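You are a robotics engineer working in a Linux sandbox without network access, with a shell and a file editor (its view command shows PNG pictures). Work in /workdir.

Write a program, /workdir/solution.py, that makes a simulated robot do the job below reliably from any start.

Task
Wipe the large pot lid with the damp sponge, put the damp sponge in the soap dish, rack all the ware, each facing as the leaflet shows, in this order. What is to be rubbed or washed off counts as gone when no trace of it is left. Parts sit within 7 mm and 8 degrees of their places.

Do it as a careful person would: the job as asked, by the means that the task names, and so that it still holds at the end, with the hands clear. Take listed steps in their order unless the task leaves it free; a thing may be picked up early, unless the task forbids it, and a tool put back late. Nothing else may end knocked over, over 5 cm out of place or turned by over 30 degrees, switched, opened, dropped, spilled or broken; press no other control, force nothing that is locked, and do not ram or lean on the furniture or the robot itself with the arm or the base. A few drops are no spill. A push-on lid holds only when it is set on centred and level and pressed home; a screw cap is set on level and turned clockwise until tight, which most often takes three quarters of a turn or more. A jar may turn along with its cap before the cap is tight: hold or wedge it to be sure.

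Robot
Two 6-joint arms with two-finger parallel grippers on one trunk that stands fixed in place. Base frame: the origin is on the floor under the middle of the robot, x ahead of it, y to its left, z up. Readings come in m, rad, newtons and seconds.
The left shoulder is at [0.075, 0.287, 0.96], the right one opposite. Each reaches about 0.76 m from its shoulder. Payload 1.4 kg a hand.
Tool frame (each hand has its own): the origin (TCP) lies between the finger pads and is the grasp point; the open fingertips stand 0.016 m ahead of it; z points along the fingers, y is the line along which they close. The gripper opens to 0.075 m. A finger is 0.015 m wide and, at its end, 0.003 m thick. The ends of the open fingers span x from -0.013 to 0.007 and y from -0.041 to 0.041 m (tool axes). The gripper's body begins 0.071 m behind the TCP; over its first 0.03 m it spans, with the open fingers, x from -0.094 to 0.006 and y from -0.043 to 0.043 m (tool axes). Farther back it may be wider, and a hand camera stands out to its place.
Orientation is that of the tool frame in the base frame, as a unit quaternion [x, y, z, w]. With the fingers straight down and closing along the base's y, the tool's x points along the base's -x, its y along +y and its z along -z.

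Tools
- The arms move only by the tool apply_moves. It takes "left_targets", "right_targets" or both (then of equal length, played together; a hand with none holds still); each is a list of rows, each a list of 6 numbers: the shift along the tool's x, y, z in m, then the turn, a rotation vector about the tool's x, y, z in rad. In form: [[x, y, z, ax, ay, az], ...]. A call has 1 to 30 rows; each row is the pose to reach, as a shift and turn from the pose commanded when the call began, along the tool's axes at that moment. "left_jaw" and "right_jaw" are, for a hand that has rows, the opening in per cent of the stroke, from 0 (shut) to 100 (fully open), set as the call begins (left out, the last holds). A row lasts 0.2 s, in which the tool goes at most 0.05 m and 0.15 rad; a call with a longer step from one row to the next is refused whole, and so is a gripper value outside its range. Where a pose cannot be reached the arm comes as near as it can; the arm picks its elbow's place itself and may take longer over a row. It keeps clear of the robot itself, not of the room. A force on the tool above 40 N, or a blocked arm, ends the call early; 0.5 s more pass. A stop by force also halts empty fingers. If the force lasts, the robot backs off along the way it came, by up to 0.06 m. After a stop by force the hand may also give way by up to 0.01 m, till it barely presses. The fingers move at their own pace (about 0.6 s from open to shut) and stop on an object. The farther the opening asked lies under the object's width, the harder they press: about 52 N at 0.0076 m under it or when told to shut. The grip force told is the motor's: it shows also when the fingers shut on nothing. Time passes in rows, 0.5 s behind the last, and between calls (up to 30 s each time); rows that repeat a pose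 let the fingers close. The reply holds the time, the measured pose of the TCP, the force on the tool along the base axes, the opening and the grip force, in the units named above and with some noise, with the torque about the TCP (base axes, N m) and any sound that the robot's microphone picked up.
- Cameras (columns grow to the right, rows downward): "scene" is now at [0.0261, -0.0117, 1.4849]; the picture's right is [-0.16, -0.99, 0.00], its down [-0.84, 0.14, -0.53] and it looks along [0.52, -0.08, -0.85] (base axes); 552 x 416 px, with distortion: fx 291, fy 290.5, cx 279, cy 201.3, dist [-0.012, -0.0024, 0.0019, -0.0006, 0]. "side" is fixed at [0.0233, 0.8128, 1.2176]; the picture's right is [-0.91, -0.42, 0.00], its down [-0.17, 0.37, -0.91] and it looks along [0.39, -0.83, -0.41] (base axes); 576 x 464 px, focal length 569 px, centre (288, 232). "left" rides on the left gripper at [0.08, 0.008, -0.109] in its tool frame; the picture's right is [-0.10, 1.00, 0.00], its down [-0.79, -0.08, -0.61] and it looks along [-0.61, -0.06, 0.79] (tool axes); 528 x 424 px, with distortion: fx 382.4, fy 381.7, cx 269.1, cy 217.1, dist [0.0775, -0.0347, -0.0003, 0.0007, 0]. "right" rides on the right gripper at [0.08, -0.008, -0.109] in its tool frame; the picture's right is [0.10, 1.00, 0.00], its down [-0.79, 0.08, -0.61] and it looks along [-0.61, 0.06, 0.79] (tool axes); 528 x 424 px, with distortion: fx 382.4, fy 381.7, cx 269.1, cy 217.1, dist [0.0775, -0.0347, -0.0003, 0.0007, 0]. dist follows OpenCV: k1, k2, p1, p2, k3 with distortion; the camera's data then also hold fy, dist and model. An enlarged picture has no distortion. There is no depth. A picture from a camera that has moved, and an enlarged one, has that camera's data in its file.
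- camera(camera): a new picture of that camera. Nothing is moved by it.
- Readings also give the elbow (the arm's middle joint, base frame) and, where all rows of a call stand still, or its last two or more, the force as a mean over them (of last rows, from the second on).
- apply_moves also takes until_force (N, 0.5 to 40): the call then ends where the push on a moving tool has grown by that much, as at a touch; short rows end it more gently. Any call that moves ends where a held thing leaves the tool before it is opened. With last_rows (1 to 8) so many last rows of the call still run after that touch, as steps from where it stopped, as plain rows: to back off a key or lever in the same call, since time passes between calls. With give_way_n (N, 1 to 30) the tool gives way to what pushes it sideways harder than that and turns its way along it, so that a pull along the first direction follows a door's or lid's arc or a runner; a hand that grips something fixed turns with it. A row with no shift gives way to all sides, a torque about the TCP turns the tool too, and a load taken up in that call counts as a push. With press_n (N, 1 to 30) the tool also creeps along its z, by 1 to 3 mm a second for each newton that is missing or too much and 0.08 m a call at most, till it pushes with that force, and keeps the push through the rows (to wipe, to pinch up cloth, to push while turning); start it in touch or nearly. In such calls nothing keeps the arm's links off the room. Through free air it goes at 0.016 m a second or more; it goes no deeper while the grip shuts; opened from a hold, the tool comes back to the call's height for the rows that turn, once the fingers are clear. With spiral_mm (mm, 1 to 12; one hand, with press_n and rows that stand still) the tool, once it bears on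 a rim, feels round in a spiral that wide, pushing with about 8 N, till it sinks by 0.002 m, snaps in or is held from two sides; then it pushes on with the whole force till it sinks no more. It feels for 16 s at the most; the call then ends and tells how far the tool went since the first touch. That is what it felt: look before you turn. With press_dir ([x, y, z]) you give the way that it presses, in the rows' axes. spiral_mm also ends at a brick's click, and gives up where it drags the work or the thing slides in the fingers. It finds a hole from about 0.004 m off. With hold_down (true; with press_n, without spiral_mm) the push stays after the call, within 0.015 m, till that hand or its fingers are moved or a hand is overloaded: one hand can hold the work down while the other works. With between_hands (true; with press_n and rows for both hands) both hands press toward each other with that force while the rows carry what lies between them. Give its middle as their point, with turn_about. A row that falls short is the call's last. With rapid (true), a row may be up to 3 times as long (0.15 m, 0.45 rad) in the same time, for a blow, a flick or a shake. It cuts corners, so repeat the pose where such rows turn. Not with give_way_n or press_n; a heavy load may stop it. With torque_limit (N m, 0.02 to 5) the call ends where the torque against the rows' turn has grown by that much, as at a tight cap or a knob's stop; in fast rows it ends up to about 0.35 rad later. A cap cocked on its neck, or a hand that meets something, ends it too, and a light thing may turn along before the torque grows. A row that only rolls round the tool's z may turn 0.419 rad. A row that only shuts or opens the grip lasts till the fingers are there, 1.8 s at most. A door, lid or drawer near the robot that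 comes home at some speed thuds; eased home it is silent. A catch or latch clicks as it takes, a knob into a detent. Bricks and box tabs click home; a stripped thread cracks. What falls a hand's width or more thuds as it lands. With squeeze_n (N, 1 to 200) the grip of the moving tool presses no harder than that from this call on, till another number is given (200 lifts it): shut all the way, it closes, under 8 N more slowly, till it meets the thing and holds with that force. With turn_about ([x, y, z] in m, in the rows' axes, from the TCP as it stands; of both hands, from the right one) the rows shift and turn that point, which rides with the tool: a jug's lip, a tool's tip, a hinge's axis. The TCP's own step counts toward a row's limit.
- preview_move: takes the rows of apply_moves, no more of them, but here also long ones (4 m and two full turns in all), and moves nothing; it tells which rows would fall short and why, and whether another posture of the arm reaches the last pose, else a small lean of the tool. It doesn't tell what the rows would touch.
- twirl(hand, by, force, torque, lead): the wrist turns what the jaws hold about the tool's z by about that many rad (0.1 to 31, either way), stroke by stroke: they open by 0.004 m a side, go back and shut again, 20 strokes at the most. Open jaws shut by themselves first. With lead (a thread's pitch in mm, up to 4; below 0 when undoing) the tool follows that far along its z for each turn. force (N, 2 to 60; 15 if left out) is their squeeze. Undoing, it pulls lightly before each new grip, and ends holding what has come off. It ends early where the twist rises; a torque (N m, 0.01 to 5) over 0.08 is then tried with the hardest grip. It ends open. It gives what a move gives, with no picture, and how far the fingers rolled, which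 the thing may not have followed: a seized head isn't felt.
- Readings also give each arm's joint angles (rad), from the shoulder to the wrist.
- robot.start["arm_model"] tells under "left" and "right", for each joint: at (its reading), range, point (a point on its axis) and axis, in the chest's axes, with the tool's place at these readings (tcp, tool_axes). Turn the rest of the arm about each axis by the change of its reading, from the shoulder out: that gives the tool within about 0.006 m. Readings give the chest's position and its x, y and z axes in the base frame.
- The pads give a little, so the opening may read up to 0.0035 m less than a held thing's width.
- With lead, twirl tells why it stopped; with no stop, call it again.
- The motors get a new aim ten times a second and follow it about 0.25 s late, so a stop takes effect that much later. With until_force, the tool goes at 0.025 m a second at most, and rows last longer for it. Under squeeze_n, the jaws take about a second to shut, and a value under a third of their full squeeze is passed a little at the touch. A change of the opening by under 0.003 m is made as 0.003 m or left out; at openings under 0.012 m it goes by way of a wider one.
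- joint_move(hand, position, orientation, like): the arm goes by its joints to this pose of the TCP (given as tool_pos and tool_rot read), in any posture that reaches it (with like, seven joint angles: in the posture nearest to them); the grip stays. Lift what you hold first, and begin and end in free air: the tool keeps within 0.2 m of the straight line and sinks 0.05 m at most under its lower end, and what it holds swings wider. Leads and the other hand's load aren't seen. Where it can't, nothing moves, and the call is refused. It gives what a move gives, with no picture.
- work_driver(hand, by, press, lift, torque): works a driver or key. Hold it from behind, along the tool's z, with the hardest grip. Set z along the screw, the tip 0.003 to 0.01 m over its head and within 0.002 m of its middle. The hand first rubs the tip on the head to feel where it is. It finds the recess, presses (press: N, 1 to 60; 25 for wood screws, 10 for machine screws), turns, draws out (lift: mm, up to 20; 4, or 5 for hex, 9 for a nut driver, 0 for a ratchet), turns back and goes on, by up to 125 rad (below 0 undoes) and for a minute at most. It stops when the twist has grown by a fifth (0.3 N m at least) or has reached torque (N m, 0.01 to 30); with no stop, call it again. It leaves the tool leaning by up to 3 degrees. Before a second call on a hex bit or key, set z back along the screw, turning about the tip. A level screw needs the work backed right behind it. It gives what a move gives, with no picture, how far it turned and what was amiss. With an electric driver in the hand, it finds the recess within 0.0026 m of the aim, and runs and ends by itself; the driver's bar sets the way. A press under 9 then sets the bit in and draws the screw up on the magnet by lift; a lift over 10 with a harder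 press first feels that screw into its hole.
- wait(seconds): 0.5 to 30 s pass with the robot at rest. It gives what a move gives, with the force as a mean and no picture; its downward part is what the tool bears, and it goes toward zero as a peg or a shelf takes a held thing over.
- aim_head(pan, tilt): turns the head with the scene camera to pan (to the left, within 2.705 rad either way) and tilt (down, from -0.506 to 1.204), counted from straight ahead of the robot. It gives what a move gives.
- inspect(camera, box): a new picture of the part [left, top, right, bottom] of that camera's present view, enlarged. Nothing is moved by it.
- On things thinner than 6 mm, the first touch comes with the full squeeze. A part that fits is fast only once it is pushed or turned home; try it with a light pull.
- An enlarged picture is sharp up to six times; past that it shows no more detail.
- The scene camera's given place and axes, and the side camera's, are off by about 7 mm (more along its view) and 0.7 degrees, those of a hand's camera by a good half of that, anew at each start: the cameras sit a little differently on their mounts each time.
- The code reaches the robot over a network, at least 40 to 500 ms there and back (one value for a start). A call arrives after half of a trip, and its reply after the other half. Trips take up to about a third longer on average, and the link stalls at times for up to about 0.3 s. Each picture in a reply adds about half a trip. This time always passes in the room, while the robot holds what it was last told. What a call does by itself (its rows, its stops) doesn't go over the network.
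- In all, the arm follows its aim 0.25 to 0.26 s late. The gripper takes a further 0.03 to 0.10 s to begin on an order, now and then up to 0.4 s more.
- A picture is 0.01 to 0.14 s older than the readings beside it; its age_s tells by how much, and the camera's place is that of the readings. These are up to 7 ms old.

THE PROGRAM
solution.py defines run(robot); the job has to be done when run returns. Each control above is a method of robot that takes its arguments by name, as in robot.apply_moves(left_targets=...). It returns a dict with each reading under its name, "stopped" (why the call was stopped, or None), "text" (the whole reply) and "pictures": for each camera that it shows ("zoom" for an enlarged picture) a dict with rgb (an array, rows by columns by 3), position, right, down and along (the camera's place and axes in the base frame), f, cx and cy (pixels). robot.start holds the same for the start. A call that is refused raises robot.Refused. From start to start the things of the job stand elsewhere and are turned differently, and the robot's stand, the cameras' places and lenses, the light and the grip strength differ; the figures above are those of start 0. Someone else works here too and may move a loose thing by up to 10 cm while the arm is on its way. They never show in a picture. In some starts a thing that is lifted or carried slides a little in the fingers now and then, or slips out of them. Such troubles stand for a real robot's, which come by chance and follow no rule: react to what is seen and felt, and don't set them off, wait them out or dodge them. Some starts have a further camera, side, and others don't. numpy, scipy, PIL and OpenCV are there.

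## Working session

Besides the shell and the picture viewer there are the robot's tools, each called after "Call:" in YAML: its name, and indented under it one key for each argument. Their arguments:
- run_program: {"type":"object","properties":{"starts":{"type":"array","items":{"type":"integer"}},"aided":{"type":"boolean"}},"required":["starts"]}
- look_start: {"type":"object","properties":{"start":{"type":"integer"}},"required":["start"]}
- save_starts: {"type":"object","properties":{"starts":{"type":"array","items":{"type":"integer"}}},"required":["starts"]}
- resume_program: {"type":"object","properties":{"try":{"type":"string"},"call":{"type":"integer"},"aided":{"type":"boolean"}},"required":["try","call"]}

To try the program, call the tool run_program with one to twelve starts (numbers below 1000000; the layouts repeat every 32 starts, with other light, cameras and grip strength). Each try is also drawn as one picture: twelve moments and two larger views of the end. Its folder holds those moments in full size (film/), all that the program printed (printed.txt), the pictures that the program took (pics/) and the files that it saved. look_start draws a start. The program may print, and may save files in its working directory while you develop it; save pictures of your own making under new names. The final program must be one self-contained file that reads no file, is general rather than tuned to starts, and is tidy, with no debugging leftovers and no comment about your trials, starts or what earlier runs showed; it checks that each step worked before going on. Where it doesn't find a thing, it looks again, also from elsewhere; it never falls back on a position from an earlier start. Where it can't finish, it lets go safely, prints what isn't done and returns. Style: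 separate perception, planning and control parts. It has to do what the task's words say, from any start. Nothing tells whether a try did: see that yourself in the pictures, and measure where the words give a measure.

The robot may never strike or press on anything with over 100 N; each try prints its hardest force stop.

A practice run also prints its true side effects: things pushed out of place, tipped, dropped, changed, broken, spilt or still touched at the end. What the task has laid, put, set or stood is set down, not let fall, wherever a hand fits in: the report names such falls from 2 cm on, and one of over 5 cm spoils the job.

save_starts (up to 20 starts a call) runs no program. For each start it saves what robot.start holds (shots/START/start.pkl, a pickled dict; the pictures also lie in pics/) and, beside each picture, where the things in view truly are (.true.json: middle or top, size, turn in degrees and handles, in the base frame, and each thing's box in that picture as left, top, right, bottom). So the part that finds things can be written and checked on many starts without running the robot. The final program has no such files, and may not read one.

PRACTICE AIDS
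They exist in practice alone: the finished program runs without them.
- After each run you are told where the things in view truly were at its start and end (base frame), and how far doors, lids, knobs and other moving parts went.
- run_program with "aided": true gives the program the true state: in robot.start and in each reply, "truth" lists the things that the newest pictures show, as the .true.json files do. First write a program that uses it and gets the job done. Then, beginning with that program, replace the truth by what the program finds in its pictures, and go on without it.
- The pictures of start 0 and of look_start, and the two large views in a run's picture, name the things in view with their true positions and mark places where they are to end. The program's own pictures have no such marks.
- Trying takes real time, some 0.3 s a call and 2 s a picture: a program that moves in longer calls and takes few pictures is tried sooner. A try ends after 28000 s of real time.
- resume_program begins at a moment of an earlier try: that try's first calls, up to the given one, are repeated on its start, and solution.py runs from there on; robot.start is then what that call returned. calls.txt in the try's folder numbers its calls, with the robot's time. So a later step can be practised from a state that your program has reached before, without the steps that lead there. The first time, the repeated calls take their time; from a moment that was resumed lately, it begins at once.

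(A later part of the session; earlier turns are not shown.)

```bash
cd /workdir && tail -12 src/10_models.py; cat src/40_kinematics.py src/50_planning.py src/60_grasps.py
```

```text
def hand_points(opening):
    """Points on the surface of the hand with its camera, in the tool frame."""
    points = [corners(np.linspace(x, 0.007, 2 + int((0.007 - x) / 0.02)), (s * opening / 2, s * (opening / 2 + t)), (z,))
              for z, x, t in FINGER_SECTIONS for s in (-1, 1)]
    points.append(corners(np.linspace(-0.096, 0.005, 5), np.linspace(-0.043, 0.043, 5), (-0.061, -0.09)))
    points += [circle(0.031, z, 8, (-0.045, 0.0)) for z in (-0.11, -0.135, -0.16, -0.18, -0.2)]
    points.append(corners(np.linspace(0.0, 0.075, 6), (0.0,), (-0.118, -0.128)))
    points.append(corners((0.071, 0.105), (-0.021, 0.0, 0.021), (-0.121,)))
    points.append(corners((0.088,), (-0.021, 0.0, 0.021), (-0.104, -0.138)))
    return np.vstack(points + [corners((-0.096,), (-0.022, 0.022), (-0.112,))])


# ======================================================================================
# Kinematics and calibration
# ======================================================================================

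UPPER_ARM, FOREARM, ELBOW_BEND = 0.264, np.hypot(0.245, 0.06), np.arctan2(0.06, 0.245)
SHOULDER_OUT, WRIST_LINK, WRIST_TO_TOOL = 0.02, 0.074, np.array([0.0441, 0.0, 0.1663])
JOINTS = [0, 1, 3, 4, 5, 6]  # the readings hold one more joint, which never moves
LIMITS = np.array([[-1.9, 1.9], [-1.0, 2.05], [0.035, 2.9], [-1.535, 1.535], [0.035, 3.1], [-2.059, 2.059]])
SIDE = {"left": -1.0, "right": 1.0}
TOOL_AT_ZERO = pose(np.array([[0.0, 0.0, 1.0], [0.0, 1.0, 0.0], [-1.0, 0.0, 0.0]]))


def arm_root(hand):
    """The point of the first joint's axis at shoulder height, in the base frame."""
    return np.array([0.06, -0.3 * SIDE[hand], 0.96])


def arm_frames(hand, q):
    """Shoulder and elbow points, and the frames of the wrist link and the tool, in the base frame."""
    side = SIDE[hand]
    plane = pose(None, arm_root(hand)) @ spin(Z, side * q[..., 0]) @ shift(SHOULDER_OUT, 0.0, 0.0)
    elbow = plane @ spin(Y, q[..., 1]) @ shift(0.0, 0.0, UPPER_ARM)
    wrist = elbow @ spin(Y, q[..., 2] - np.pi / 2) @ shift(0.245, 0.0, 0.06) @ spin(Y, q[..., 3])
    tool = (wrist @ shift(WRIST_LINK, 0.0, 0.0) @ spin(Z, side * (np.pi / 2 - q[..., 4])) @ spin(X, side * q[..., 5])
            @ TOOL_AT_ZERO @ pose(None, WRIST_TO_TOOL))
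    return plane[..., :3, 3], elbow[..., :3, 3], wrist, tool


def forward(hand, q):
    return arm_frames(hand, np.asarray(q, float))[3]


def backward(hand, T):
    """Joint angles (elbow up) for tool poses in the base frame, and the reach to spare (m)."""
    side, x, z = SIDE[hand], T[..., :3, 0], T[..., :3, 2]
    wrist = T[..., :3, 3] - T[..., :3, :3] @ WRIST_TO_TOOL - arm_root(hand)
    yaw = np.arctan2(wrist[..., 1], wrist[..., 0])
    c, s = np.cos(yaw), np.sin(yaw)
    aside = np.arcsin(np.clip(z[..., 1] * c - z[..., 0] * s, -1, 1))
    pitch = np.arctan2(-z[..., 2], z[..., 0] * c + z[..., 1] * s)
    out = np.hypot(wrist[..., 0], wrist[..., 1]) - SHOULDER_OUT - WRIST_LINK * np.cos(pitch)
    up = wrist[..., 2] + WRIST_LINK * np.sin(pitch)
    span = np.hypot(out, up)
    bend = np.arccos(np.clip((span ** 2 - UPPER_ARM ** 2 - FOREARM ** 2) / (2 * UPPER_ARM * FOREARM), -1, 1))
    shoulder = np.arctan2(out, up) - np.arctan2(FOREARM * np.sin(bend), UPPER_ARM + FOREARM * np.cos(bend))
    nod = (pitch - shoulder - bend - ELBOW_BEND + 1.5 * np.pi) % (2 * np.pi) - np.pi
    unrolled = -np.stack([np.sin(pitch) * c, np.sin(pitch) * s, np.cos(pitch)], -1)
    roll = np.arctan2((np.cross(unrolled, x) * z).sum(-1), (unrolled * x).sum(-1))
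    q = np.stack([side * yaw, shoulder, bend + ELBOW_BEND, nod, np.pi / 2 - side * aside, side * roll], -1)
    return q, UPPER_ARM + FOREARM - span


def gravity_loads(q):
    """Rough torques of the arm's own weight on its joints (N m)."""
    pitch = q[..., 1] + q[..., 2] + q[..., 3] - np.pi / 2
    wrist = (0.78 + 0.54 * np.sin(q[..., 4])) * np.cos(pitch)
    elbow = wrist + 17.7 * FOREARM * np.sin(q[..., 1] + q[..., 2] - ELBOW_BEND)
    none = np.zeros_like(pitch)
    return np.stack([none, elbow + 29.4 * UPPER_ARM * np.sin(q[..., 1]), elbow, wrist,
                     0.54 * np.cos(q[..., 4]) * np.sin(pitch), none], -1)


class Calibration:
    """Where an arm truly is for given joint readings, learnt from what its camera sights.

    Unknowns: the pose of the arm's foot, joint offsets, joint sag and the camera's mount.
    """

    SPREAD = np.r_[[0.01] * 3, [0.02] * 3, [0.03] * 6, 1e-6, 0.001, 0.002, 0.006, 0.02, 1e-6, [0.005] * 3, [0.008] * 3]
    USUAL = np.r_[np.zeros(12), 0.0, 0.0005, 0.001, 0.006, 0.02, 0.0, np.zeros(6)]
    PLAY = np.diag([0.0008] * 3 + [0.003] * 3) ** 2

    def __init__(self, hand, base, mount):
        self.hand, self.base, self.nominal_mount = hand, base, mount
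        self.values = self.USUAL.copy()
        self.sightings, self.mount_fit = [], None

    def foot(self, values=None):
        """The transform from the base frame to the world, as this arm stands in it."""
        values = self.values if values is None else values
        root = pose(None, arm_root(self.hand))
        return self.base @ nudged(root, values[:6]) @ inverse(root)

    def mount(self, values=None):
        return nudged(self.nominal_mount, (self.values if values is None else values)[18:])

    def true_joints(self, q, values=None):
        values = self.values if values is None else values
        return q + values[6:12] + values[12:18] * gravity_loads(q)

    def tool(self, q, values=None):
        """The tool's pose in the world for joint readings."""
        return self.foot(values) @ forward(self.hand, self.true_joints(np.asarray(q, float), values))

    def joints(self, T):
        """Joint readings for tool poses in the world, and the reach to spare (m)."""
        true, spare = backward(self.hand, inverse(self.foot()) @ T)
        q = 2 * true - self.true_joints(true)
        return q + true - self.true_joints(q), spare

    def add(self, q, fit, drainer):
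        """Learn from the camera's pose as fitted in the drainer's frame."""
        turn = np.kron(np.eye(2), drainer[:3, :3])
        covariance = turn @ np.linalg.inv(fit.information + np.eye(6)) @ turn.T + self.PLAY
        self.sightings.append((q, drainer @ fit.at, np.linalg.cholesky(np.linalg.inv(covariance)).T))
        self.solve()

    def residuals(self, values):
        """Weighted misses: six for each sighting, then those of the mount and of the usual values."""
        out = []
        if self.sightings:
            q, seen, weights = (np.array(column) for column in zip(*self.sightings))
            out.append((weights @ gap(self.tool(q, values) @ self.mount(values), seen)[..., None]).ravel())
        if self.mount_fit:
            covariance = np.linalg.inv(self.mount_fit.information + np.eye(6)) + np.diag([0.0003] * 3 + [0.001] * 3) ** 2
            out.append(np.linalg.cholesky(np.linalg.inv(covariance)).T @ gap(self.mount(values), self.mount_fit.at))
        return np.concatenate(out + [(values - self.USUAL) / self.SPREAD])

    def solve(self):
        """Least squares in which sightings that disagree with the rest count less."""
        count = 6 * len(self.sightings)
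        for round_ in range(4):
            now = self.residuals(self.values)
            slopes = np.array([self.residuals(self.values + step) - now for step in np.diag(self.SPREAD * 1e-3)]).T * 1e3
            trust = np.ones(len(now))
            if round_:
                trust[:count] = np.repeat(1 / np.maximum(norm(now[:count].reshape(-1, 6)) / 4, 1), 6)
            self.values = self.values - np.linalg.lstsq(slopes * trust[:, None], now * trust, rcond=None)[0] * self.SPREAD
# ======================================================================================
# Planning: clearance, reach and routes
# ======================================================================================

LINK_RADIUS, FAR = 0.036, 0.05


def clearance(points, solids):
    """The least distance of each set of points (..., n, 3) from the solids, up to FAR."""
    sets = points.reshape((-1,) + points.shape[-2:])
    low, high, least = sets.min(1), sets.max(1), np.full(len(sets), FAR + LINK_RADIUS)
    for solid in solids:
        hull = solid.hull()
        near = norm(np.maximum(np.maximum(hull.min(0) - high, low - hull.max(0)), 0.0)) < least
        if near.any():
            least[near] = np.minimum(least[near], solid.distance(sets[near]).min(1))
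    return least.reshape(points.shape[:-2])


def off_segment(points, a, b):
    """The least distance of each set of points from its segment."""
    a, along = a[..., None, :], (b - a)[..., None, :]
    share = np.clip(((points - a) * along).sum(-1) / (along ** 2).sum(-1), 0.0, 1.0)
    return norm(points - a - share[..., None] * along).min(-1)


def link(a, b):
    axis = np.cross(Z, b - a)
    return Solid(pose(matrix(axis / max(norm(axis), 1e-9) * angle_between(Z, b - a)), (a + b) / 2),
                 (LINK_RADIUS, norm(b - a) / 2 + LINK_RADIUS))


def robot_solids(base):
    """The robot's deck, the feet of its arms and its mast."""
    solids = [block((-0.4, 0.16), (-0.46, 0.46), (0.0, 0.865)), drum(0.05, 0.8, 1.6)]
    return [s.moved(base) for s in solids + [drum(0.055, 0.8, 1.0, arm_root(hand)[:2]) for hand in HANDS]]


def arm_solids(calibration, q, opening):
    shoulder, elbow, wrist, tool = arm_frames(calibration.hand, calibration.true_joints(q))
    solids = [link(shoulder, elbow), link(elbow, wrist[:3, 3]), link(wrist[:3, 3], tool[:3, 3] - tool[:3, :3] @ WRIST_TO_TOOL)]
    hand = [block((-0.096, 0.006), (-0.043, 0.043), (-0.09, -0.058)), block((-0.096, -0.013), (-0.032, 0.032), (-0.2, -0.09)),
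            block((-0.013, 0.105), (-0.022, 0.022), (-0.14, -0.104))]
    for (front, _, _), (back, x, thickness) in zip(FINGER_SECTIONS[::2], FINGER_SECTIONS[2::2]):
        hand.append(block((x, 0.007), (-opening / 2 - thickness, opening / 2 + thickness), (back, front)))
    return [s.moved(calibration.foot()) for s in solids + [s.moved(tool) for s in hand]]


class Planner:
    """Reach, clearance and routes for one arm among given solids."""

    def __init__(self, calibration, solids):
        self.calibration, self.solids = calibration, solids
        self.random = np.random.default_rng(0)

    def ease(self, T):
        """How far tool poses lie within the arm's limits (rad; below zero is out of reach)."""
        q, spare = self.calibration.joints(T)
        bend = np.sign(spare) * np.sqrt(15.0 * np.abs(spare)) - 0.2
        wrist = np.pi / 2 - 0.12 - np.abs(q[..., 4] - np.pi / 2)
        return np.minimum(np.minimum(q - LIMITS[:, 0], LIMITS[:, 1] - q).min(-1) - 0.02, np.minimum(bend, wrist))

    def room_at(self, q, body):
        """The clearance of the arm and of `body` (points in the tool frame) at joint readings."""
        shoulder, elbow, wrist, tool = arm_frames(self.calibration.hand, self.calibration.true_joints(q))
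        foot, wrist, points = self.calibration.foot(), wrist[..., :3, 3], carried(tool, body)
        knuckle = tool[..., :3, 3] - tool[..., :3, :3] @ WRIST_TO_TOOL
        spine = np.stack([wrist + share * (elbow - wrist) for share in (0.0, 0.15, 0.3, 0.5)]
                         + [knuckle, (wrist + knuckle) / 2], -2)
        front = points[..., body[:, 2] > -0.15, :]
        own = np.minimum(off_segment(front, shoulder, elbow) - 0.06, off_segment(front, elbow, wrist) - 0.04)
        return np.minimum.reduce([clearance(carried(foot, points), self.solids), np.where(own < 0, own, FAR),
                                  clearance(carried(foot, spine), self.solids) - LINK_RADIUS])

    def room(self, T, body):
        return self.room_at(self.calibration.joints(T)[0], body)

    def route(self, start, goal, body):
        """Corner points in joint space of a short way that keeps its distance."""
        ends = np.array([start, goal])
        margins = np.minimum(self.room_at(ends, body), 0.03)
        tools = self.calibration.tool(ends)
        lifted = [[q for q, T in zip(self.calibration.joints(raised)[0], raised) if self.ease(T) > 0] + [end]
                  for end, tool in zip(ends, tools)
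                  for raised in [np.array([shift(0.0, 0.0, up) @ tool @ shift(0.0, 0.0, -back)
                                           for up in (0.03, 0.07, 0.12) for back in (0.0, 0.05)])]]
        for count, spread in ((1, 0.0), (40, 0.25), (80, 0.45), (160, 0.7), (300, 0.9)):
            first, last = (np.array(qs)[self.random.integers(len(qs), size=count)] if spread else end[None]
                           for qs, end in zip(lifted, ends))
            middle = (first + last) / 2 + spread * self.random.normal(size=(count, 6)) * [0.5, 0.7, 0.7, 1, 1, 1]
            middle = np.clip(middle, [-1.8, -0.6, 0.5, -1.5, 0.2, -2.0], LIMITS[:, 1] - [0.1, 0.1, 0.3, 0.04, 0.17, 0.05])
            ways = np.stack(np.broadcast_arrays(start, first, middle if spread else (first + last) / 2, last, goal), 1)
            for way in ways[np.argsort(norm(np.diff(ways, axis=1)).sum(1))]:
                qs = np.vstack([start, subdivided(self.calibration.hand, way, 0.02, 0.08)])
                moved = np.r_[0.0, np.cumsum(norm(np.diff(self.calibration.tool(qs)[:, :3, 3], axis=0)))]
                needed = np.minimum(np.minimum(margins[0] + 0.15 * moved, margins[1] + 0.15 * (moved[-1] - moved)), 0.03) - 0.004
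                if all((self.room_at(qs[part], body) > needed[part]).all() for part in (np.s_[::4], np.s_[:])):
                    return way
        raise Trouble("no clear way for the arm")


def subdivided(hand, way, length, angle):
    """Joint readings along a way (its start left out) in steps of at most this length and angle."""
    out = []
    for a, b in zip(way, way[1:]):
        probe = forward(hand, np.linspace(a, b, 9))
        steps = gap(probe[1:], probe[:-1]) * 8
        count = max(norm(steps[:, :3]).max() / length, norm(steps[:, 3:]).max() / angle, np.abs(b - a).max() / angle)
        out += list(np.linspace(a, b, int(np.ceil(count)) + 1)[1:])
    return np.array(out or [way[-1]])


def looking_pose(planner, drainer, visited):
    """A tool pose with a good view of the drainer, in a posture unlike those visited."""
    n, draw = 4000, planner.random.uniform
    tools = tool_pose(np.zeros(3), draw(-1.6, 1.6, n), draw(-0.5, 0.9, n), draw(-1.9, 1.9, n))
    cameras = tools @ planner.calibration.mount()
    sight = cameras[:, :3, 2] - 0.25 * cameras[:, :3, 1]
    aims = carried(drainer, np.c_[draw(-0.06, 0.03, n), draw(-0.06, 0.1, n), np.full(n, 0.04)])
    tools[:, :3, 3] = aims - sight * draw(0.2, 0.36, (n, 1)) - cameras[:, :3, 3]
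    tools = tools[(sight[:, 2] < -0.5) & (planner.ease(tools) > 0.05)]
    tools = tools[planner.room(tools, hand_points(STROKE)) > (0.045 if len(visited) < 2 else 0.035)]
    if not len(tools):
        raise Trouble("there is no place from which to look at the drainer")
    q = planner.calibration.joints(tools)[0]
    if not visited:
        return tools[np.argmax((tools @ planner.calibration.mount())[:, 2, 3] - 0.05 * np.abs(q[:, 5]))]
    return tools[norm((q[:, None] - visited) * [3, 2, 1.5, 1, 1, 0.6]).min(1).argmax()]


# ======================================================================================
# Planning: grasps and the ways into the seats
# ======================================================================================

LOOK_BACK, NEAR_BACK, LOOK_HEIGHT, LIFT = 0.11, 0.04, 0.105, 0.06


@dataclass
class Handling:
    """How a kind of thing is taken; grasps and holds are tool poses in the thing's frame."""
    grasps: np.ndarray  # as the fingers shut
    holds: np.ndarray  # once the thing hangs in them
    costs: np.ndarray
    jaw: float  # the opening on the way in
    widths: tuple  # the openings that tell that it is held
    release: float  # the opening that lets it go
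    squeeze: float


def from_above(height, leans, best, *rest):
    """Grasps that pinch a thing's axis at this height, with the hand leaning by these degrees."""
    grasps = tool_pose(height * Z, 0.0, np.radians(leans)) @ shift(0.0, 0.0, -0.006)
    return Handling(grasps, grasps, np.abs(np.array(leans) - best) / 90, *rest)


def by_flange():
    """A plate is pinched by its flange from the side; as it is lifted it lines up with the fingers."""
    tips, rolls = shift(0.0, 0.0, -FINGER_TIP), np.tile([-np.pi / 2, np.pi / 2], 3)
    slopes = np.repeat(np.radians([30, 36, 42]), 2)
    return Handling(tool_pose((-0.061, 0.0, PLATE_HEIGHT), 0.0, np.pi / 2 - slopes, rolls) @ tips,
                    tool_pose((-0.0625, 0.0, FLANGE_Z), 0.0, np.pi / 2, rolls) @ tips,
                    3 * (slopes - slopes[0]), 0.016, (0.0008, 0.009), 0.012, 50.0)


LEANS = range(-20, 61, 10)
BY_KNOB = from_above(0.031, (-39, -35, -30, -25, 0, 20, 35, 45, 52, 58), -35, 0.06, (0.024, 0.034), 0.046, 50.0)
HANDLING = {SPONGE: from_above(0.02, range(-20, 41, 10), 0, STROKE, (0.015, 0.06), 0.064, 10.0),
            LARGE_LID: BY_KNOB, SMALL_LID: BY_KNOB, PLATE: by_flange(),
            TUMBLER: from_above(0.062, LEANS, 15, STROKE, (0.043, 0.056), 0.061, 35.0),
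            BOWL: from_above(0.018, LEANS, 15, STROKE, (0.052, 0.064), 0.066, 35.0),
            CADDY: from_above(0.074, LEANS, 15, STROKE, (0.047, 0.059), 0.065, 25.0)}


def spins_of(kind):
    """The turns about its own axis that leave a thing as it is."""
    return spin(Z, degrees(0, 355, 7.5 if kind.round else 180))


def ways_to_take(grasps):
    """For each grasp the tool poses from which to look, halfway, near, at the thing, and lifted."""
    back = grasps @ shift(0.0, 0.0, -LOOK_BACK)
    lowest = carried(back, hand_points(0.03))[..., 2].min(-1)
    look, near = shift(0.0, 0.0, np.maximum(LOOK_HEIGHT - lowest, 0.0)) @ back, grasps @ shift(0.0, 0.0, -NEAR_BACK)
    return np.stack([look, (look + near) / 2, near, grasps, shift(0.0, 0.0, LIFT) @ grasps], -3)


def ways_to_stand(seat, holds):
    """Tool poses (hovering, lined up, seated, withdrawn) that stand a held thing on a seat, and their costs.

    Where the reach is short, the cutlery cup goes into its ring tipped toward the robot, and rights itself.
    """
    if seat.kind is PLATE:
        pinch = holds @ shift(0.0, 0.0, FINGER_TIP)
        holds = nudged(pinch, np.c_[np.zeros((len(holds), 3)), np.cross(Z, pinch[:, :3, 2]) * np.radians(30)]) @ shift(0.0, 0.0, -FINGER_TIP)
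    tips = degrees(0, 12 if seat.kind is CADDY and seat.racked else 0, 6)
    outward = (holds[:, :3, 2] - holds[:, :3, 0]) * [1, 1, 0]
    tipped = pose(matrix(np.cross(outward / norm(outward)[:, None], Z)[:, None] * tips[:, None]),
                  np.outer(seat.kind.radius * np.sin(tips), Z))
    seated, above = seat.at @ tipped @ holds[:, None], seat.ridge - seat.at[2, 3]
    ways = [shift(0.0, 0.0, above + 0.04) @ seated, shift(0.0, 0.0, above + 0.015) @ seated, seated, seated @ shift(0.0, 0.0, -0.06)]
    return np.stack(ways, 2), 6 * tips


def ways_to_slot(seat, holds):
    """The same for a lid or plate: its rim dips between the wires, it is put upright, and it goes down.

    Where the reach is short, it leans in the slot; a plate also turns in the fingers, so the hand may lean more.
    """
    flange = seat.at @ shift(0.0, 0.0, FLANGE_Z if seat.kind is PLATE else 0.0)
    middle, rear = flange[:3, 3], flange[:3, 2] * (1 if seat.kind is PLATE else -1)
    leans = degrees(0, 30, 5) if seat.kind is PLATE else degrees(0, 9, 3)
    play, axis = np.minimum(leans, 0.06 if seat.kind is PLATE else np.inf), np.cross(rear, Z)
    foot, pinch = pose(None, middle - seat.kind.radius * Z), shift(0.0, 0.0, 0.012)
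    leaning = foot @ spin(axis, play) @ inverse(foot) @ seat.at @ holds[:, None] @ pinch
    seated = nudged(leaning, np.outer(leans - play, np.r_[0, 0, 0, axis])) @ inverse(pinch)
    rim = carried(seated @ inverse(holds[:, None]) @ inverse(seat.at) @ flange, circle(seat.kind.radius, 0.0, 96))
    tip = np.take_along_axis(rim, rim[..., 2].argmin(-1)[..., None, None], -2)[..., 0, :]
    across = (middle - tip) @ rear - 0.006
    dipped = pose(None, across[..., None] * rear + (WIRE_Z - 0.009 - tip[..., 2:]) * Z) @ seated
    ways = [shift(0.0, 0.0, 0.055) @ dipped, shift(0.0, 0.0, 0.025) @ dipped, dipped,
            shift(0.0, 0.0, WIRE_Z - 0.011 - foot[2, 3]) @ seated, seated, seated @ shift(0.0, 0.0, -0.05)]
    return np.stack(ways, 2), 2.5 * leans


def merits(planner, ways, opening):
    """How good each way is, from 0 to 3, by reach and clearance; minus infinity where it cannot be gone."""
    ease = planner.ease(ways).min(-1)
    room = np.full(ease.shape, -1.0)
    room[ease > 0] = planner.room(ways[ease > 0], hand_points(opening)).min(-1)
    return np.where(room > 0.002, np.minimum(ease / 0.3, 1.0) + 2 * np.minimum(room / 0.018, 1.0), -np.inf)


def ways_to_seat(planner, seat, holds):
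    """For each hold, the merit and the tool poses of the best way to bring the thing to its seat."""
    if seat.any_way_round:
        scores, ways = ways_to_seat(planner, replace(seat, any_way_round=False), spins_of(seat.kind) @ holds[0])
        return np.full(len(holds), scores.max()), [ways[scores.argmax()]] * len(holds)
    ways, costs = (ways_to_slot if seat.ridge == WIRE_Z else ways_to_stand)(seat, holds)
    scores = merits(planner, ways, HANDLING[seat.kind].release) - costs
    return scores.max(1), ways[np.arange(len(holds)), scores.argmax(1)]
```

```bash
cd /workdir && cat src/65_strategy.py src/70_control.py
```

```text
# ======================================================================================
# Planning: which hand moves what, and in which order
# ======================================================================================

GOOD = 1.2  # the merit from which a plan is taken without looking further


class Site:
    """What is where on the table, and how the arms stand to it."""

    def __init__(self, base, calibrations):
        self.base, self.calibrations = base, calibrations
        self.drainer, self.front, self.things = None, None, []

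    def loose(self, kind):
        return [thing for thing in self.things if thing.kind is kind and thing.seat is None]

    def the(self, kind):
        if not self.loose(kind):
            raise Trouble(f"the {kind.name} is not in sight")
        return self.loose(kind)[0]

    def obstacles(self, but=(), more=()):
        """The solids on the table, without some things and with others that are not there yet."""
        x = self.drainer[0, 3]
        return ([block((x + 0.17, 1.3), (-0.9, 0.35), (0.0, 0.3))] + [solid.moved(self.drainer) for solid in DRAINER_SOLIDS]
                + [solid for thing in self.things + list(more) if thing not in but for solid in thing.solids])

    def planner(self, hand, but=(), more=()):
        if self.drainer is None:
            solids = [block((0.1, 1.2), (-1.0, 1.0), (-0.1, 0.1))]
        else:
            solids = [block((self.front - 0.02, 1.3), (-1.0, 1.0), (-0.1, -SKIM))] + self.obstacles(but, more)
        return Planner(self.calibrations[hand], robot_solids(self.base) + solids)

    def free_spots(self, thing, step, but=(), more=()):
        """Poses on the table where a thing would stand clear, the nearest to it first."""
        (x, y, _), radius = self.drainer[:3, 3], thing.kind.radius
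        spots = corners(np.arange(self.front + 0.75 * radius, x + 0.1, step), y + np.arange(-0.52, 0.53, step), (0.0,))
        rings = np.vstack([circle(radius, 0.006, 24), circle(radius / 2, 0.006, 8)])
        spots = spots[clearance(spots[:, None] + rings, self.obstacles((thing, *but), more)) > 0.013]
        return pose(None, spots[np.argsort(norm(spots - thing.at[:3, 3]))])


@dataclass
class Move:
    """A hand, its grasp on a thing, how the thing then hangs in it (both in the thing's frame), and where it goes."""
    merit: float
    hand: str
    thing: Thing
    grasp: np.ndarray
    hold: np.ndarray
    seat: Seat = None


def both(first, second):
    """The merit of two steps, mostly that of the worse."""
    return 0.6 * np.minimum(first, second) + 0.2 * (first + second)


def best_of(moves):
    return max((move for move in moves if move and move.merit > -np.inf), key=lambda move: move.merit, default=None)


def seat_on_table(kind, at):
    return Seat(kind, at, 0.07 if kind is PLATE else 0.0, kind.round)


def prospects(site, thing, places, seat, more=()):
    """For each pose at which a thing might lie, the best move that takes it from there to a seat, or None."""
    handling, spins, found = HANDLING[thing.kind], spins_of(thing.kind), [None] * len(places)
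    for hand in HANDS:
        planner = site.planner(hand, (thing,), more)
        for grasp, hold, cost in zip(handling.grasps, handling.holds, handling.costs):
            turns = spins[(planner.ease(places[:, None] @ spins @ grasp) > 0).any(0)]
            seating = ways_to_seat(planner, seat, turns @ hold)[0] if len(turns) else np.zeros(0)
            turns, seating = turns[seating > -np.inf], seating[seating > -np.inf]
            if len(turns):
                scores = both(merits(planner, ways_to_take(places[:, None] @ turns @ grasp), handling.jaw), seating) - cost
                found = [best_of([old, Move(row.max(), hand, thing, turns[row.argmax()] @ grasp, turns[row.argmax()] @ hold, seat)])
                         for old, row in zip(found, scores)]
    return found


def direct_move(site, thing, seat):
    return prospects(site, thing, thing.at[None], seat)[0]


def plan_moves(site, things, seat):
    """The moves that bring one of these things to a seat: one, or two by way of a free spot; none if there is no way."""
    direct = best_of(direct_move(site, thing, seat) for thing in things)
    plans = [[direct]] if direct else []
    for thing in things:
        if plans and worth(plans[-1]) > GOOD:
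            break
        places = site.free_spots(thing, 0.04)
        if not thing.kind.round:
            places = (places[:, None] @ spin(Z, degrees(0, 135, 45))).reshape(-1, 4, 4)
        ahead = [(move, at) for move, at in zip(prospects(site, thing, places, seat), places) if move]
        for second, at in sorted(ahead, key=lambda found: -found[0].merit)[:16:2]:
            first = direct_move(site, thing, seat_on_table(thing.kind, at))
            if first:
                plans = sorted(plans + [[first, second]], key=worth)
                if first.merit > min(second.merit, 2.0):
                    break
    return max(plans, key=worth, default=[])


def worth(moves):
    return min(move.merit for move in moves) - 0.4 * (len(moves) - 1)


def access(site, seat, more=()):
    """How well any hand can get at a seat, from -2 (not at all) up to GOOD."""
    handling, best = HANDLING[seat.kind], -2.0
    for hand in HANDS:
        planner = site.planner(hand, more=more)
        for k in np.argsort(handling.costs):
            best = max(best, ways_to_seat(planner, seat, handling.holds[k:k + 1])[0][0] - handling.costs[k])
            if best > GOOD:
                return GOOD
    return best


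def next_moves(site, seats):
    """The moves for the first of these seats that can be filled well, and without barring the way to another."""
    plans = []
    for seat in seats:
        moves = plan_moves(site, site.loose(seat.kind), seat)
        if moves:
            filled = [Thing(seat.kind, seat.at)]
            harms = [access(site, other) - after for other in seats if other is not seat
                     for after in [access(site, other, filled)] if after < GOOD]
            if worth(moves) > GOOD and max(harms, default=0.0) < 0.25:
                return moves
            plans.append((worth(moves) - 3 * max(harms, default=0.0), moves))
    return max(plans, key=lambda plan: plan[0], default=(0.0, []))[1]


# ----- wiping

WIPE_ARC, WIPE_SWING, WIPE_SLOPE = np.radians(20), np.radians(23), np.radians(14)


@dataclass
class WipePlan:
    """Where the lid is to lie, with x toward the wiping hand; how that holds the sponge, and the other the knob."""
    merit: float
    wiper: str
    holder: str
    at: np.ndarray
    hold: np.ndarray
    knob_grasp: np.ndarray

    def stroke(self, angles, height):
        return shift(0.0, 0.0, height) @ self.at @ sponge_on_dome(angles, WIPE_SLOPE) @ self.hold

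    def aside(self, distance):
        """Where the wiping hand waits."""
        return self.stroke(0.0, 0.06) @ shift(0.0, 0.0, -distance)

    def on_knob(self, angles):
        return self.at @ spin(Z, angles) @ self.knob_grasp


def wipe_plan(site, wiper, holder, hold, places, costs):
    """The best plan to wipe the lid at one of these poses with this hold on the sponge, or None."""
    moved = site.loose(LARGE_LID) + site.loose(SPONGE)
    wiping, holding = site.planner(wiper, moved), site.planner(holder, moved)
    grasps, swings = spin(Z, degrees(150, 210, 15)) @ BY_KNOB.grasps[1], np.array([-WIPE_SWING, 0.0, WIPE_SWING])
    local = WipePlan(0.0, wiper, holder, np.eye(4), hold, grasps[:, None])
    strokes = np.concatenate([local.stroke(np.array([-WIPE_ARC, 0.0, WIPE_ARC]), 0.0), [local.aside(0.04)]])
    ways = places[:, None, None] @ np.concatenate([ways_to_take(grasps)[:, :-1], local.on_knob(swings)], 1)
    near = (wiping.ease(places[:, None] @ strokes).min(-1) > 0) & (holding.ease(ways).min(-1).max(-1) > 0)
    held = merits(holding, ways[near], BY_KNOB.jaw) - [0.3, 0.1, 0.0, 0.1, 0.3]
    scores = both(merits(wiping, places[near, None] @ strokes, 0.04), held.max(-1, initial=-np.inf)) - costs[near]
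    for k in np.argsort(-scores)[:np.isfinite(scores).sum()]:
        plan = WipePlan(scores[k], wiper, holder, places[near][k], hold, grasps[held[k].argmax()])
        other = [solid for q in holding.calibration.joints(plan.on_knob(swings))[0] for solid in arm_solids(holding.calibration, q, 0.046)]
        if Planner(wiping.calibration, other).room(plan.at @ strokes, hand_points(0.04)).min() > 0.018:
            return plan
    return None


def covers(at, sponge):
    """Whether the large lid, laid at this pose, would come too near the sponge."""
    return clearance(carried(at, np.vstack([circle(r, 0.006) for r in (0.04, LARGE_LID.radius)])), sponge.solids) < 0.01


def plan_wipe(site):
    """Where and how to wipe; it costs merit if the lid has to be moved for it, or the sponge."""
    lid, sponge = site.the(LARGE_LID), site.the(SPONGE)
    spots = np.concatenate([[shift(*lid.at[:2, 3], 0.0)], site.free_spots(lid, 0.02, (sponge,))])
    costs, headings = 0.3 * (np.arange(len(spots)) > 0) + 0.6 * covers(spots, sponge), spin(Z, degrees(0, 345, 15))
    places, costs = (spots[:, None] @ headings).reshape(-1, 4, 4), np.repeat(costs, len(headings))
    holds = HANDLING[SPONGE].grasps[[5, 6, 4]]
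    plan = best_of(wipe_plan(site, wiper, holder, hold, places, costs + 0.4 * k)
                   for wiper, holder in (HANDS, HANDS[::-1]) for k, hold in enumerate(holds))
    if plan is None:
        raise Trouble("there is no room for both hands at the lid")
    return plan


def move_aside(site, sponge, plan):
    """A move that takes the sponge out of the lid's way, to where it can be taken again."""
    lid, moves = Thing(LARGE_LID, plan.at), []
    for spot in site.free_spots(sponge, 0.03, more=(lid,))[:24]:
        for at in spot @ spin(Z, degrees(0, 135, 45)):
            onward = prospects(site, sponge, at[None], seat_on_dome(lid, heading(plan.at)), (lid,))[0]
            move = onward and direct_move(site, sponge, seat_on_table(SPONGE, at))
            if move:
                moves.append(replace(move, merit=both(move.merit, onward.merit)))
        if moves and best_of(moves).merit > 2.0:
            break
    return best_of(moves)


def grip_for_wiping(site, sponge, plan):
    """The move by which the wiping hand takes the sponge, where it lies, in its hold for wiping; or None."""
    grasps = spins_of(SPONGE) @ plan.hold
    scores = merits(site.planner(plan.wiper, (sponge,)), ways_to_take(sponge.at @ grasps), STROKE)
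    return best_of(Move(score, plan.wiper, sponge, grasp, grasp) for score, grasp in zip(scores, grasps))


# ======================================================================================
# Control: one arm
# ======================================================================================

class Arm:
    """One arm's readings and moves.  Poses are true poses of the tool in the world."""

    FRICTION = np.array([0.0005, 0.004, 0.0, 0.01, 0.007, 0.008])  # how far each joint trails its command

    def __init__(self, robot, hand, base):
        self.robot, self.hand = robot, hand
        self.note(robot.start)
        mount = inverse(forward(hand, self.q)) @ View(robot.start["pictures"][hand]).told
        self.calibration = Calibration(hand, base, mount)
        self.aim, self.command, self.lead, self.trim = self.q, self.q, np.zeros(6), np.zeros(6)
        self.jaw, self.adrift = STROKE, False
        self.held, self.in_hand = None, None  # a thing, and its pose in the tool frame

    def note(self, reply):
        self.q = np.array(reply[f"{self.hand}_joint angles"])[JOINTS]
        self.opening, self.force = reply[f"{self.hand}_opening"], np.array(reply[f"{self.hand}_wrist_force"])
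        self.stopped, self.fell_short = reply.get("stopped"), "out of reach" in reply.get("text", "")

    @property
    def at(self):
        return self.calibration.tool(self.q)

    @property
    def miss(self):
        return norm(gap(forward(self.hand, self.aim), forward(self.hand, self.q))[:3])

    def play(self, qs, jaw=None, **options):
        """Run through joint readings, a row for each, with the joints' friction made up for."""
        self.jaw = self.jaw if jaw is None else float(np.clip(jaw, 0.0, STROKE))
        commands = [self.command]
        for q in qs:
            self.lead = np.clip(self.lead + 3 * (q - self.aim), -self.FRICTION, self.FRICTION)
            self.aim = q
            commands.append(q + self.lead + self.trim)
        for first in range(0, len(qs), 30):
            tools = forward(self.hand, commands[first:first + 31])
            relative = inverse(tools[0]) @ tools[1:]
            rows = np.c_[relative[:, :3, 3], rotvec(relative[:, :3, :3])].tolist()
            self.note(self.robot.apply_moves(**{f"{self.hand}_targets": rows, f"{self.hand}_jaw": 100 * self.jaw / STROKE}, **options))
            self.command, self.adrift = commands[first + len(rows)], self.adrift or self.fell_short
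            if self.stopped:
                way = np.vstack([np.linspace(a, b, 30) for a, b in zip(commands[first:first + 30], commands[first + 1:])])
                self.command = way[norm(forward(self.hand, way)[:, :3, 3] - forward(self.hand, self.q)[:3, 3]).argmin()]
                self.aim, self.adrift = self.command - self.lead - self.trim, True
                return False
        return True

    def anchor(self):
        """After a stop the commanded pose is known only roughly; in free air, set it afresh."""
        if self.adrift:
            T = forward(self.hand, self.q)
            try:
                self.note(self.robot.joint_move(hand=self.hand, position=T[:3, 3].tolist(), like=np.insert(self.q, 2, 0.0).tolist(),
                                                orientation=Rotation.from_matrix(T[:3, :3]).as_quat().tolist()))
            except self.robot.Refused:
                return
            self.aim = self.command = backward(self.hand, T)[0]
            self.lead, self.trim, self.adrift = np.zeros(6), np.zeros(6), False

    def settle(self, tolerance=0.001, tries=4):
        """Correct the command until the tool is at its aim."""
        for _ in range(tries):
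            miss = gap(forward(self.hand, self.aim), forward(self.hand, self.q))
            if norm(miss[:3]) < tolerance and norm(miss[3:]) < 10 * tolerance:
                return
            short = np.clip(self.aim - self.q, -0.05, 0.05)
            self.trim = self.trim + 0.7 * short
            self.lead = np.clip(self.lead + [0.0, 0.5, 0.0, 1.0, 1.0, 1.0] * short, -self.FRICTION, self.FRICTION)
            self.play([self.aim])

    def follow(self, poses, speed=0.06, jaw=None, **options):
        """Move on straight lines through poses, at about this speed (m/s); tells whether it got there."""
        last, qs = self.calibration.tool(self.aim), []
        for T in poses:
            step = gap(T, last)
            count = int(np.ceil(max(norm(step[:3]), 0.2 * norm(step[3:]), 1e-4) / (0.2 * speed)))
            qs += list(self.calibration.joints(between(last, T, count))[0])
            last = T
        return self.play(subdivided(self.hand, [self.aim] + qs, 0.035, 0.11), jaw, **options)

    def feel(self, T, force=8.0):
        """Move to a pose unless something is in the way; gives the distance that is left."""
        left = norm(gap(T, self.at)[:3])
        for _ in range(3):
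            before, arrived = left, self.follow([T], 0.025, until_force=force)
            left = norm(gap(T, self.at)[:3])
            if arrived or left < 0.005 or left > before - 0.004:
                break
        return left

    def travel(self, way, jaw=None):
        """Go along a planned way, slowly at both ends."""
        qs = subdivided(self.hand, np.vstack([self.aim, way[1:]]), 0.033, 0.11)
        ends = np.vstack([self.aim, qs])
        rows = np.vstack([(ends[0] + ends[1]) / 2, qs[:-1], (ends[-2] + ends[-1]) / 2, qs[-1], qs[-1]])
        if not self.play(rows, jaw) or self.miss > 0.035:
            raise Trouble(f"the {self.hand} arm was stopped on its way")

    def grip(self, opening, squeeze=None):
        self.play([self.aim], opening, **({} if squeeze is None else {"squeeze_n": squeeze}))

    def look(self):
        """A picture from the hand's camera, with the hand masked out."""
        view = View(self.robot.camera(camera=self.hand)["pictures"][self.hand])
        view.hide(hand_parts(self.opening), self.calibration.mount(), 4 if self.calibration.mount_fit else 12)
        view.at = self.at @ self.calibration.mount()
        return view
```

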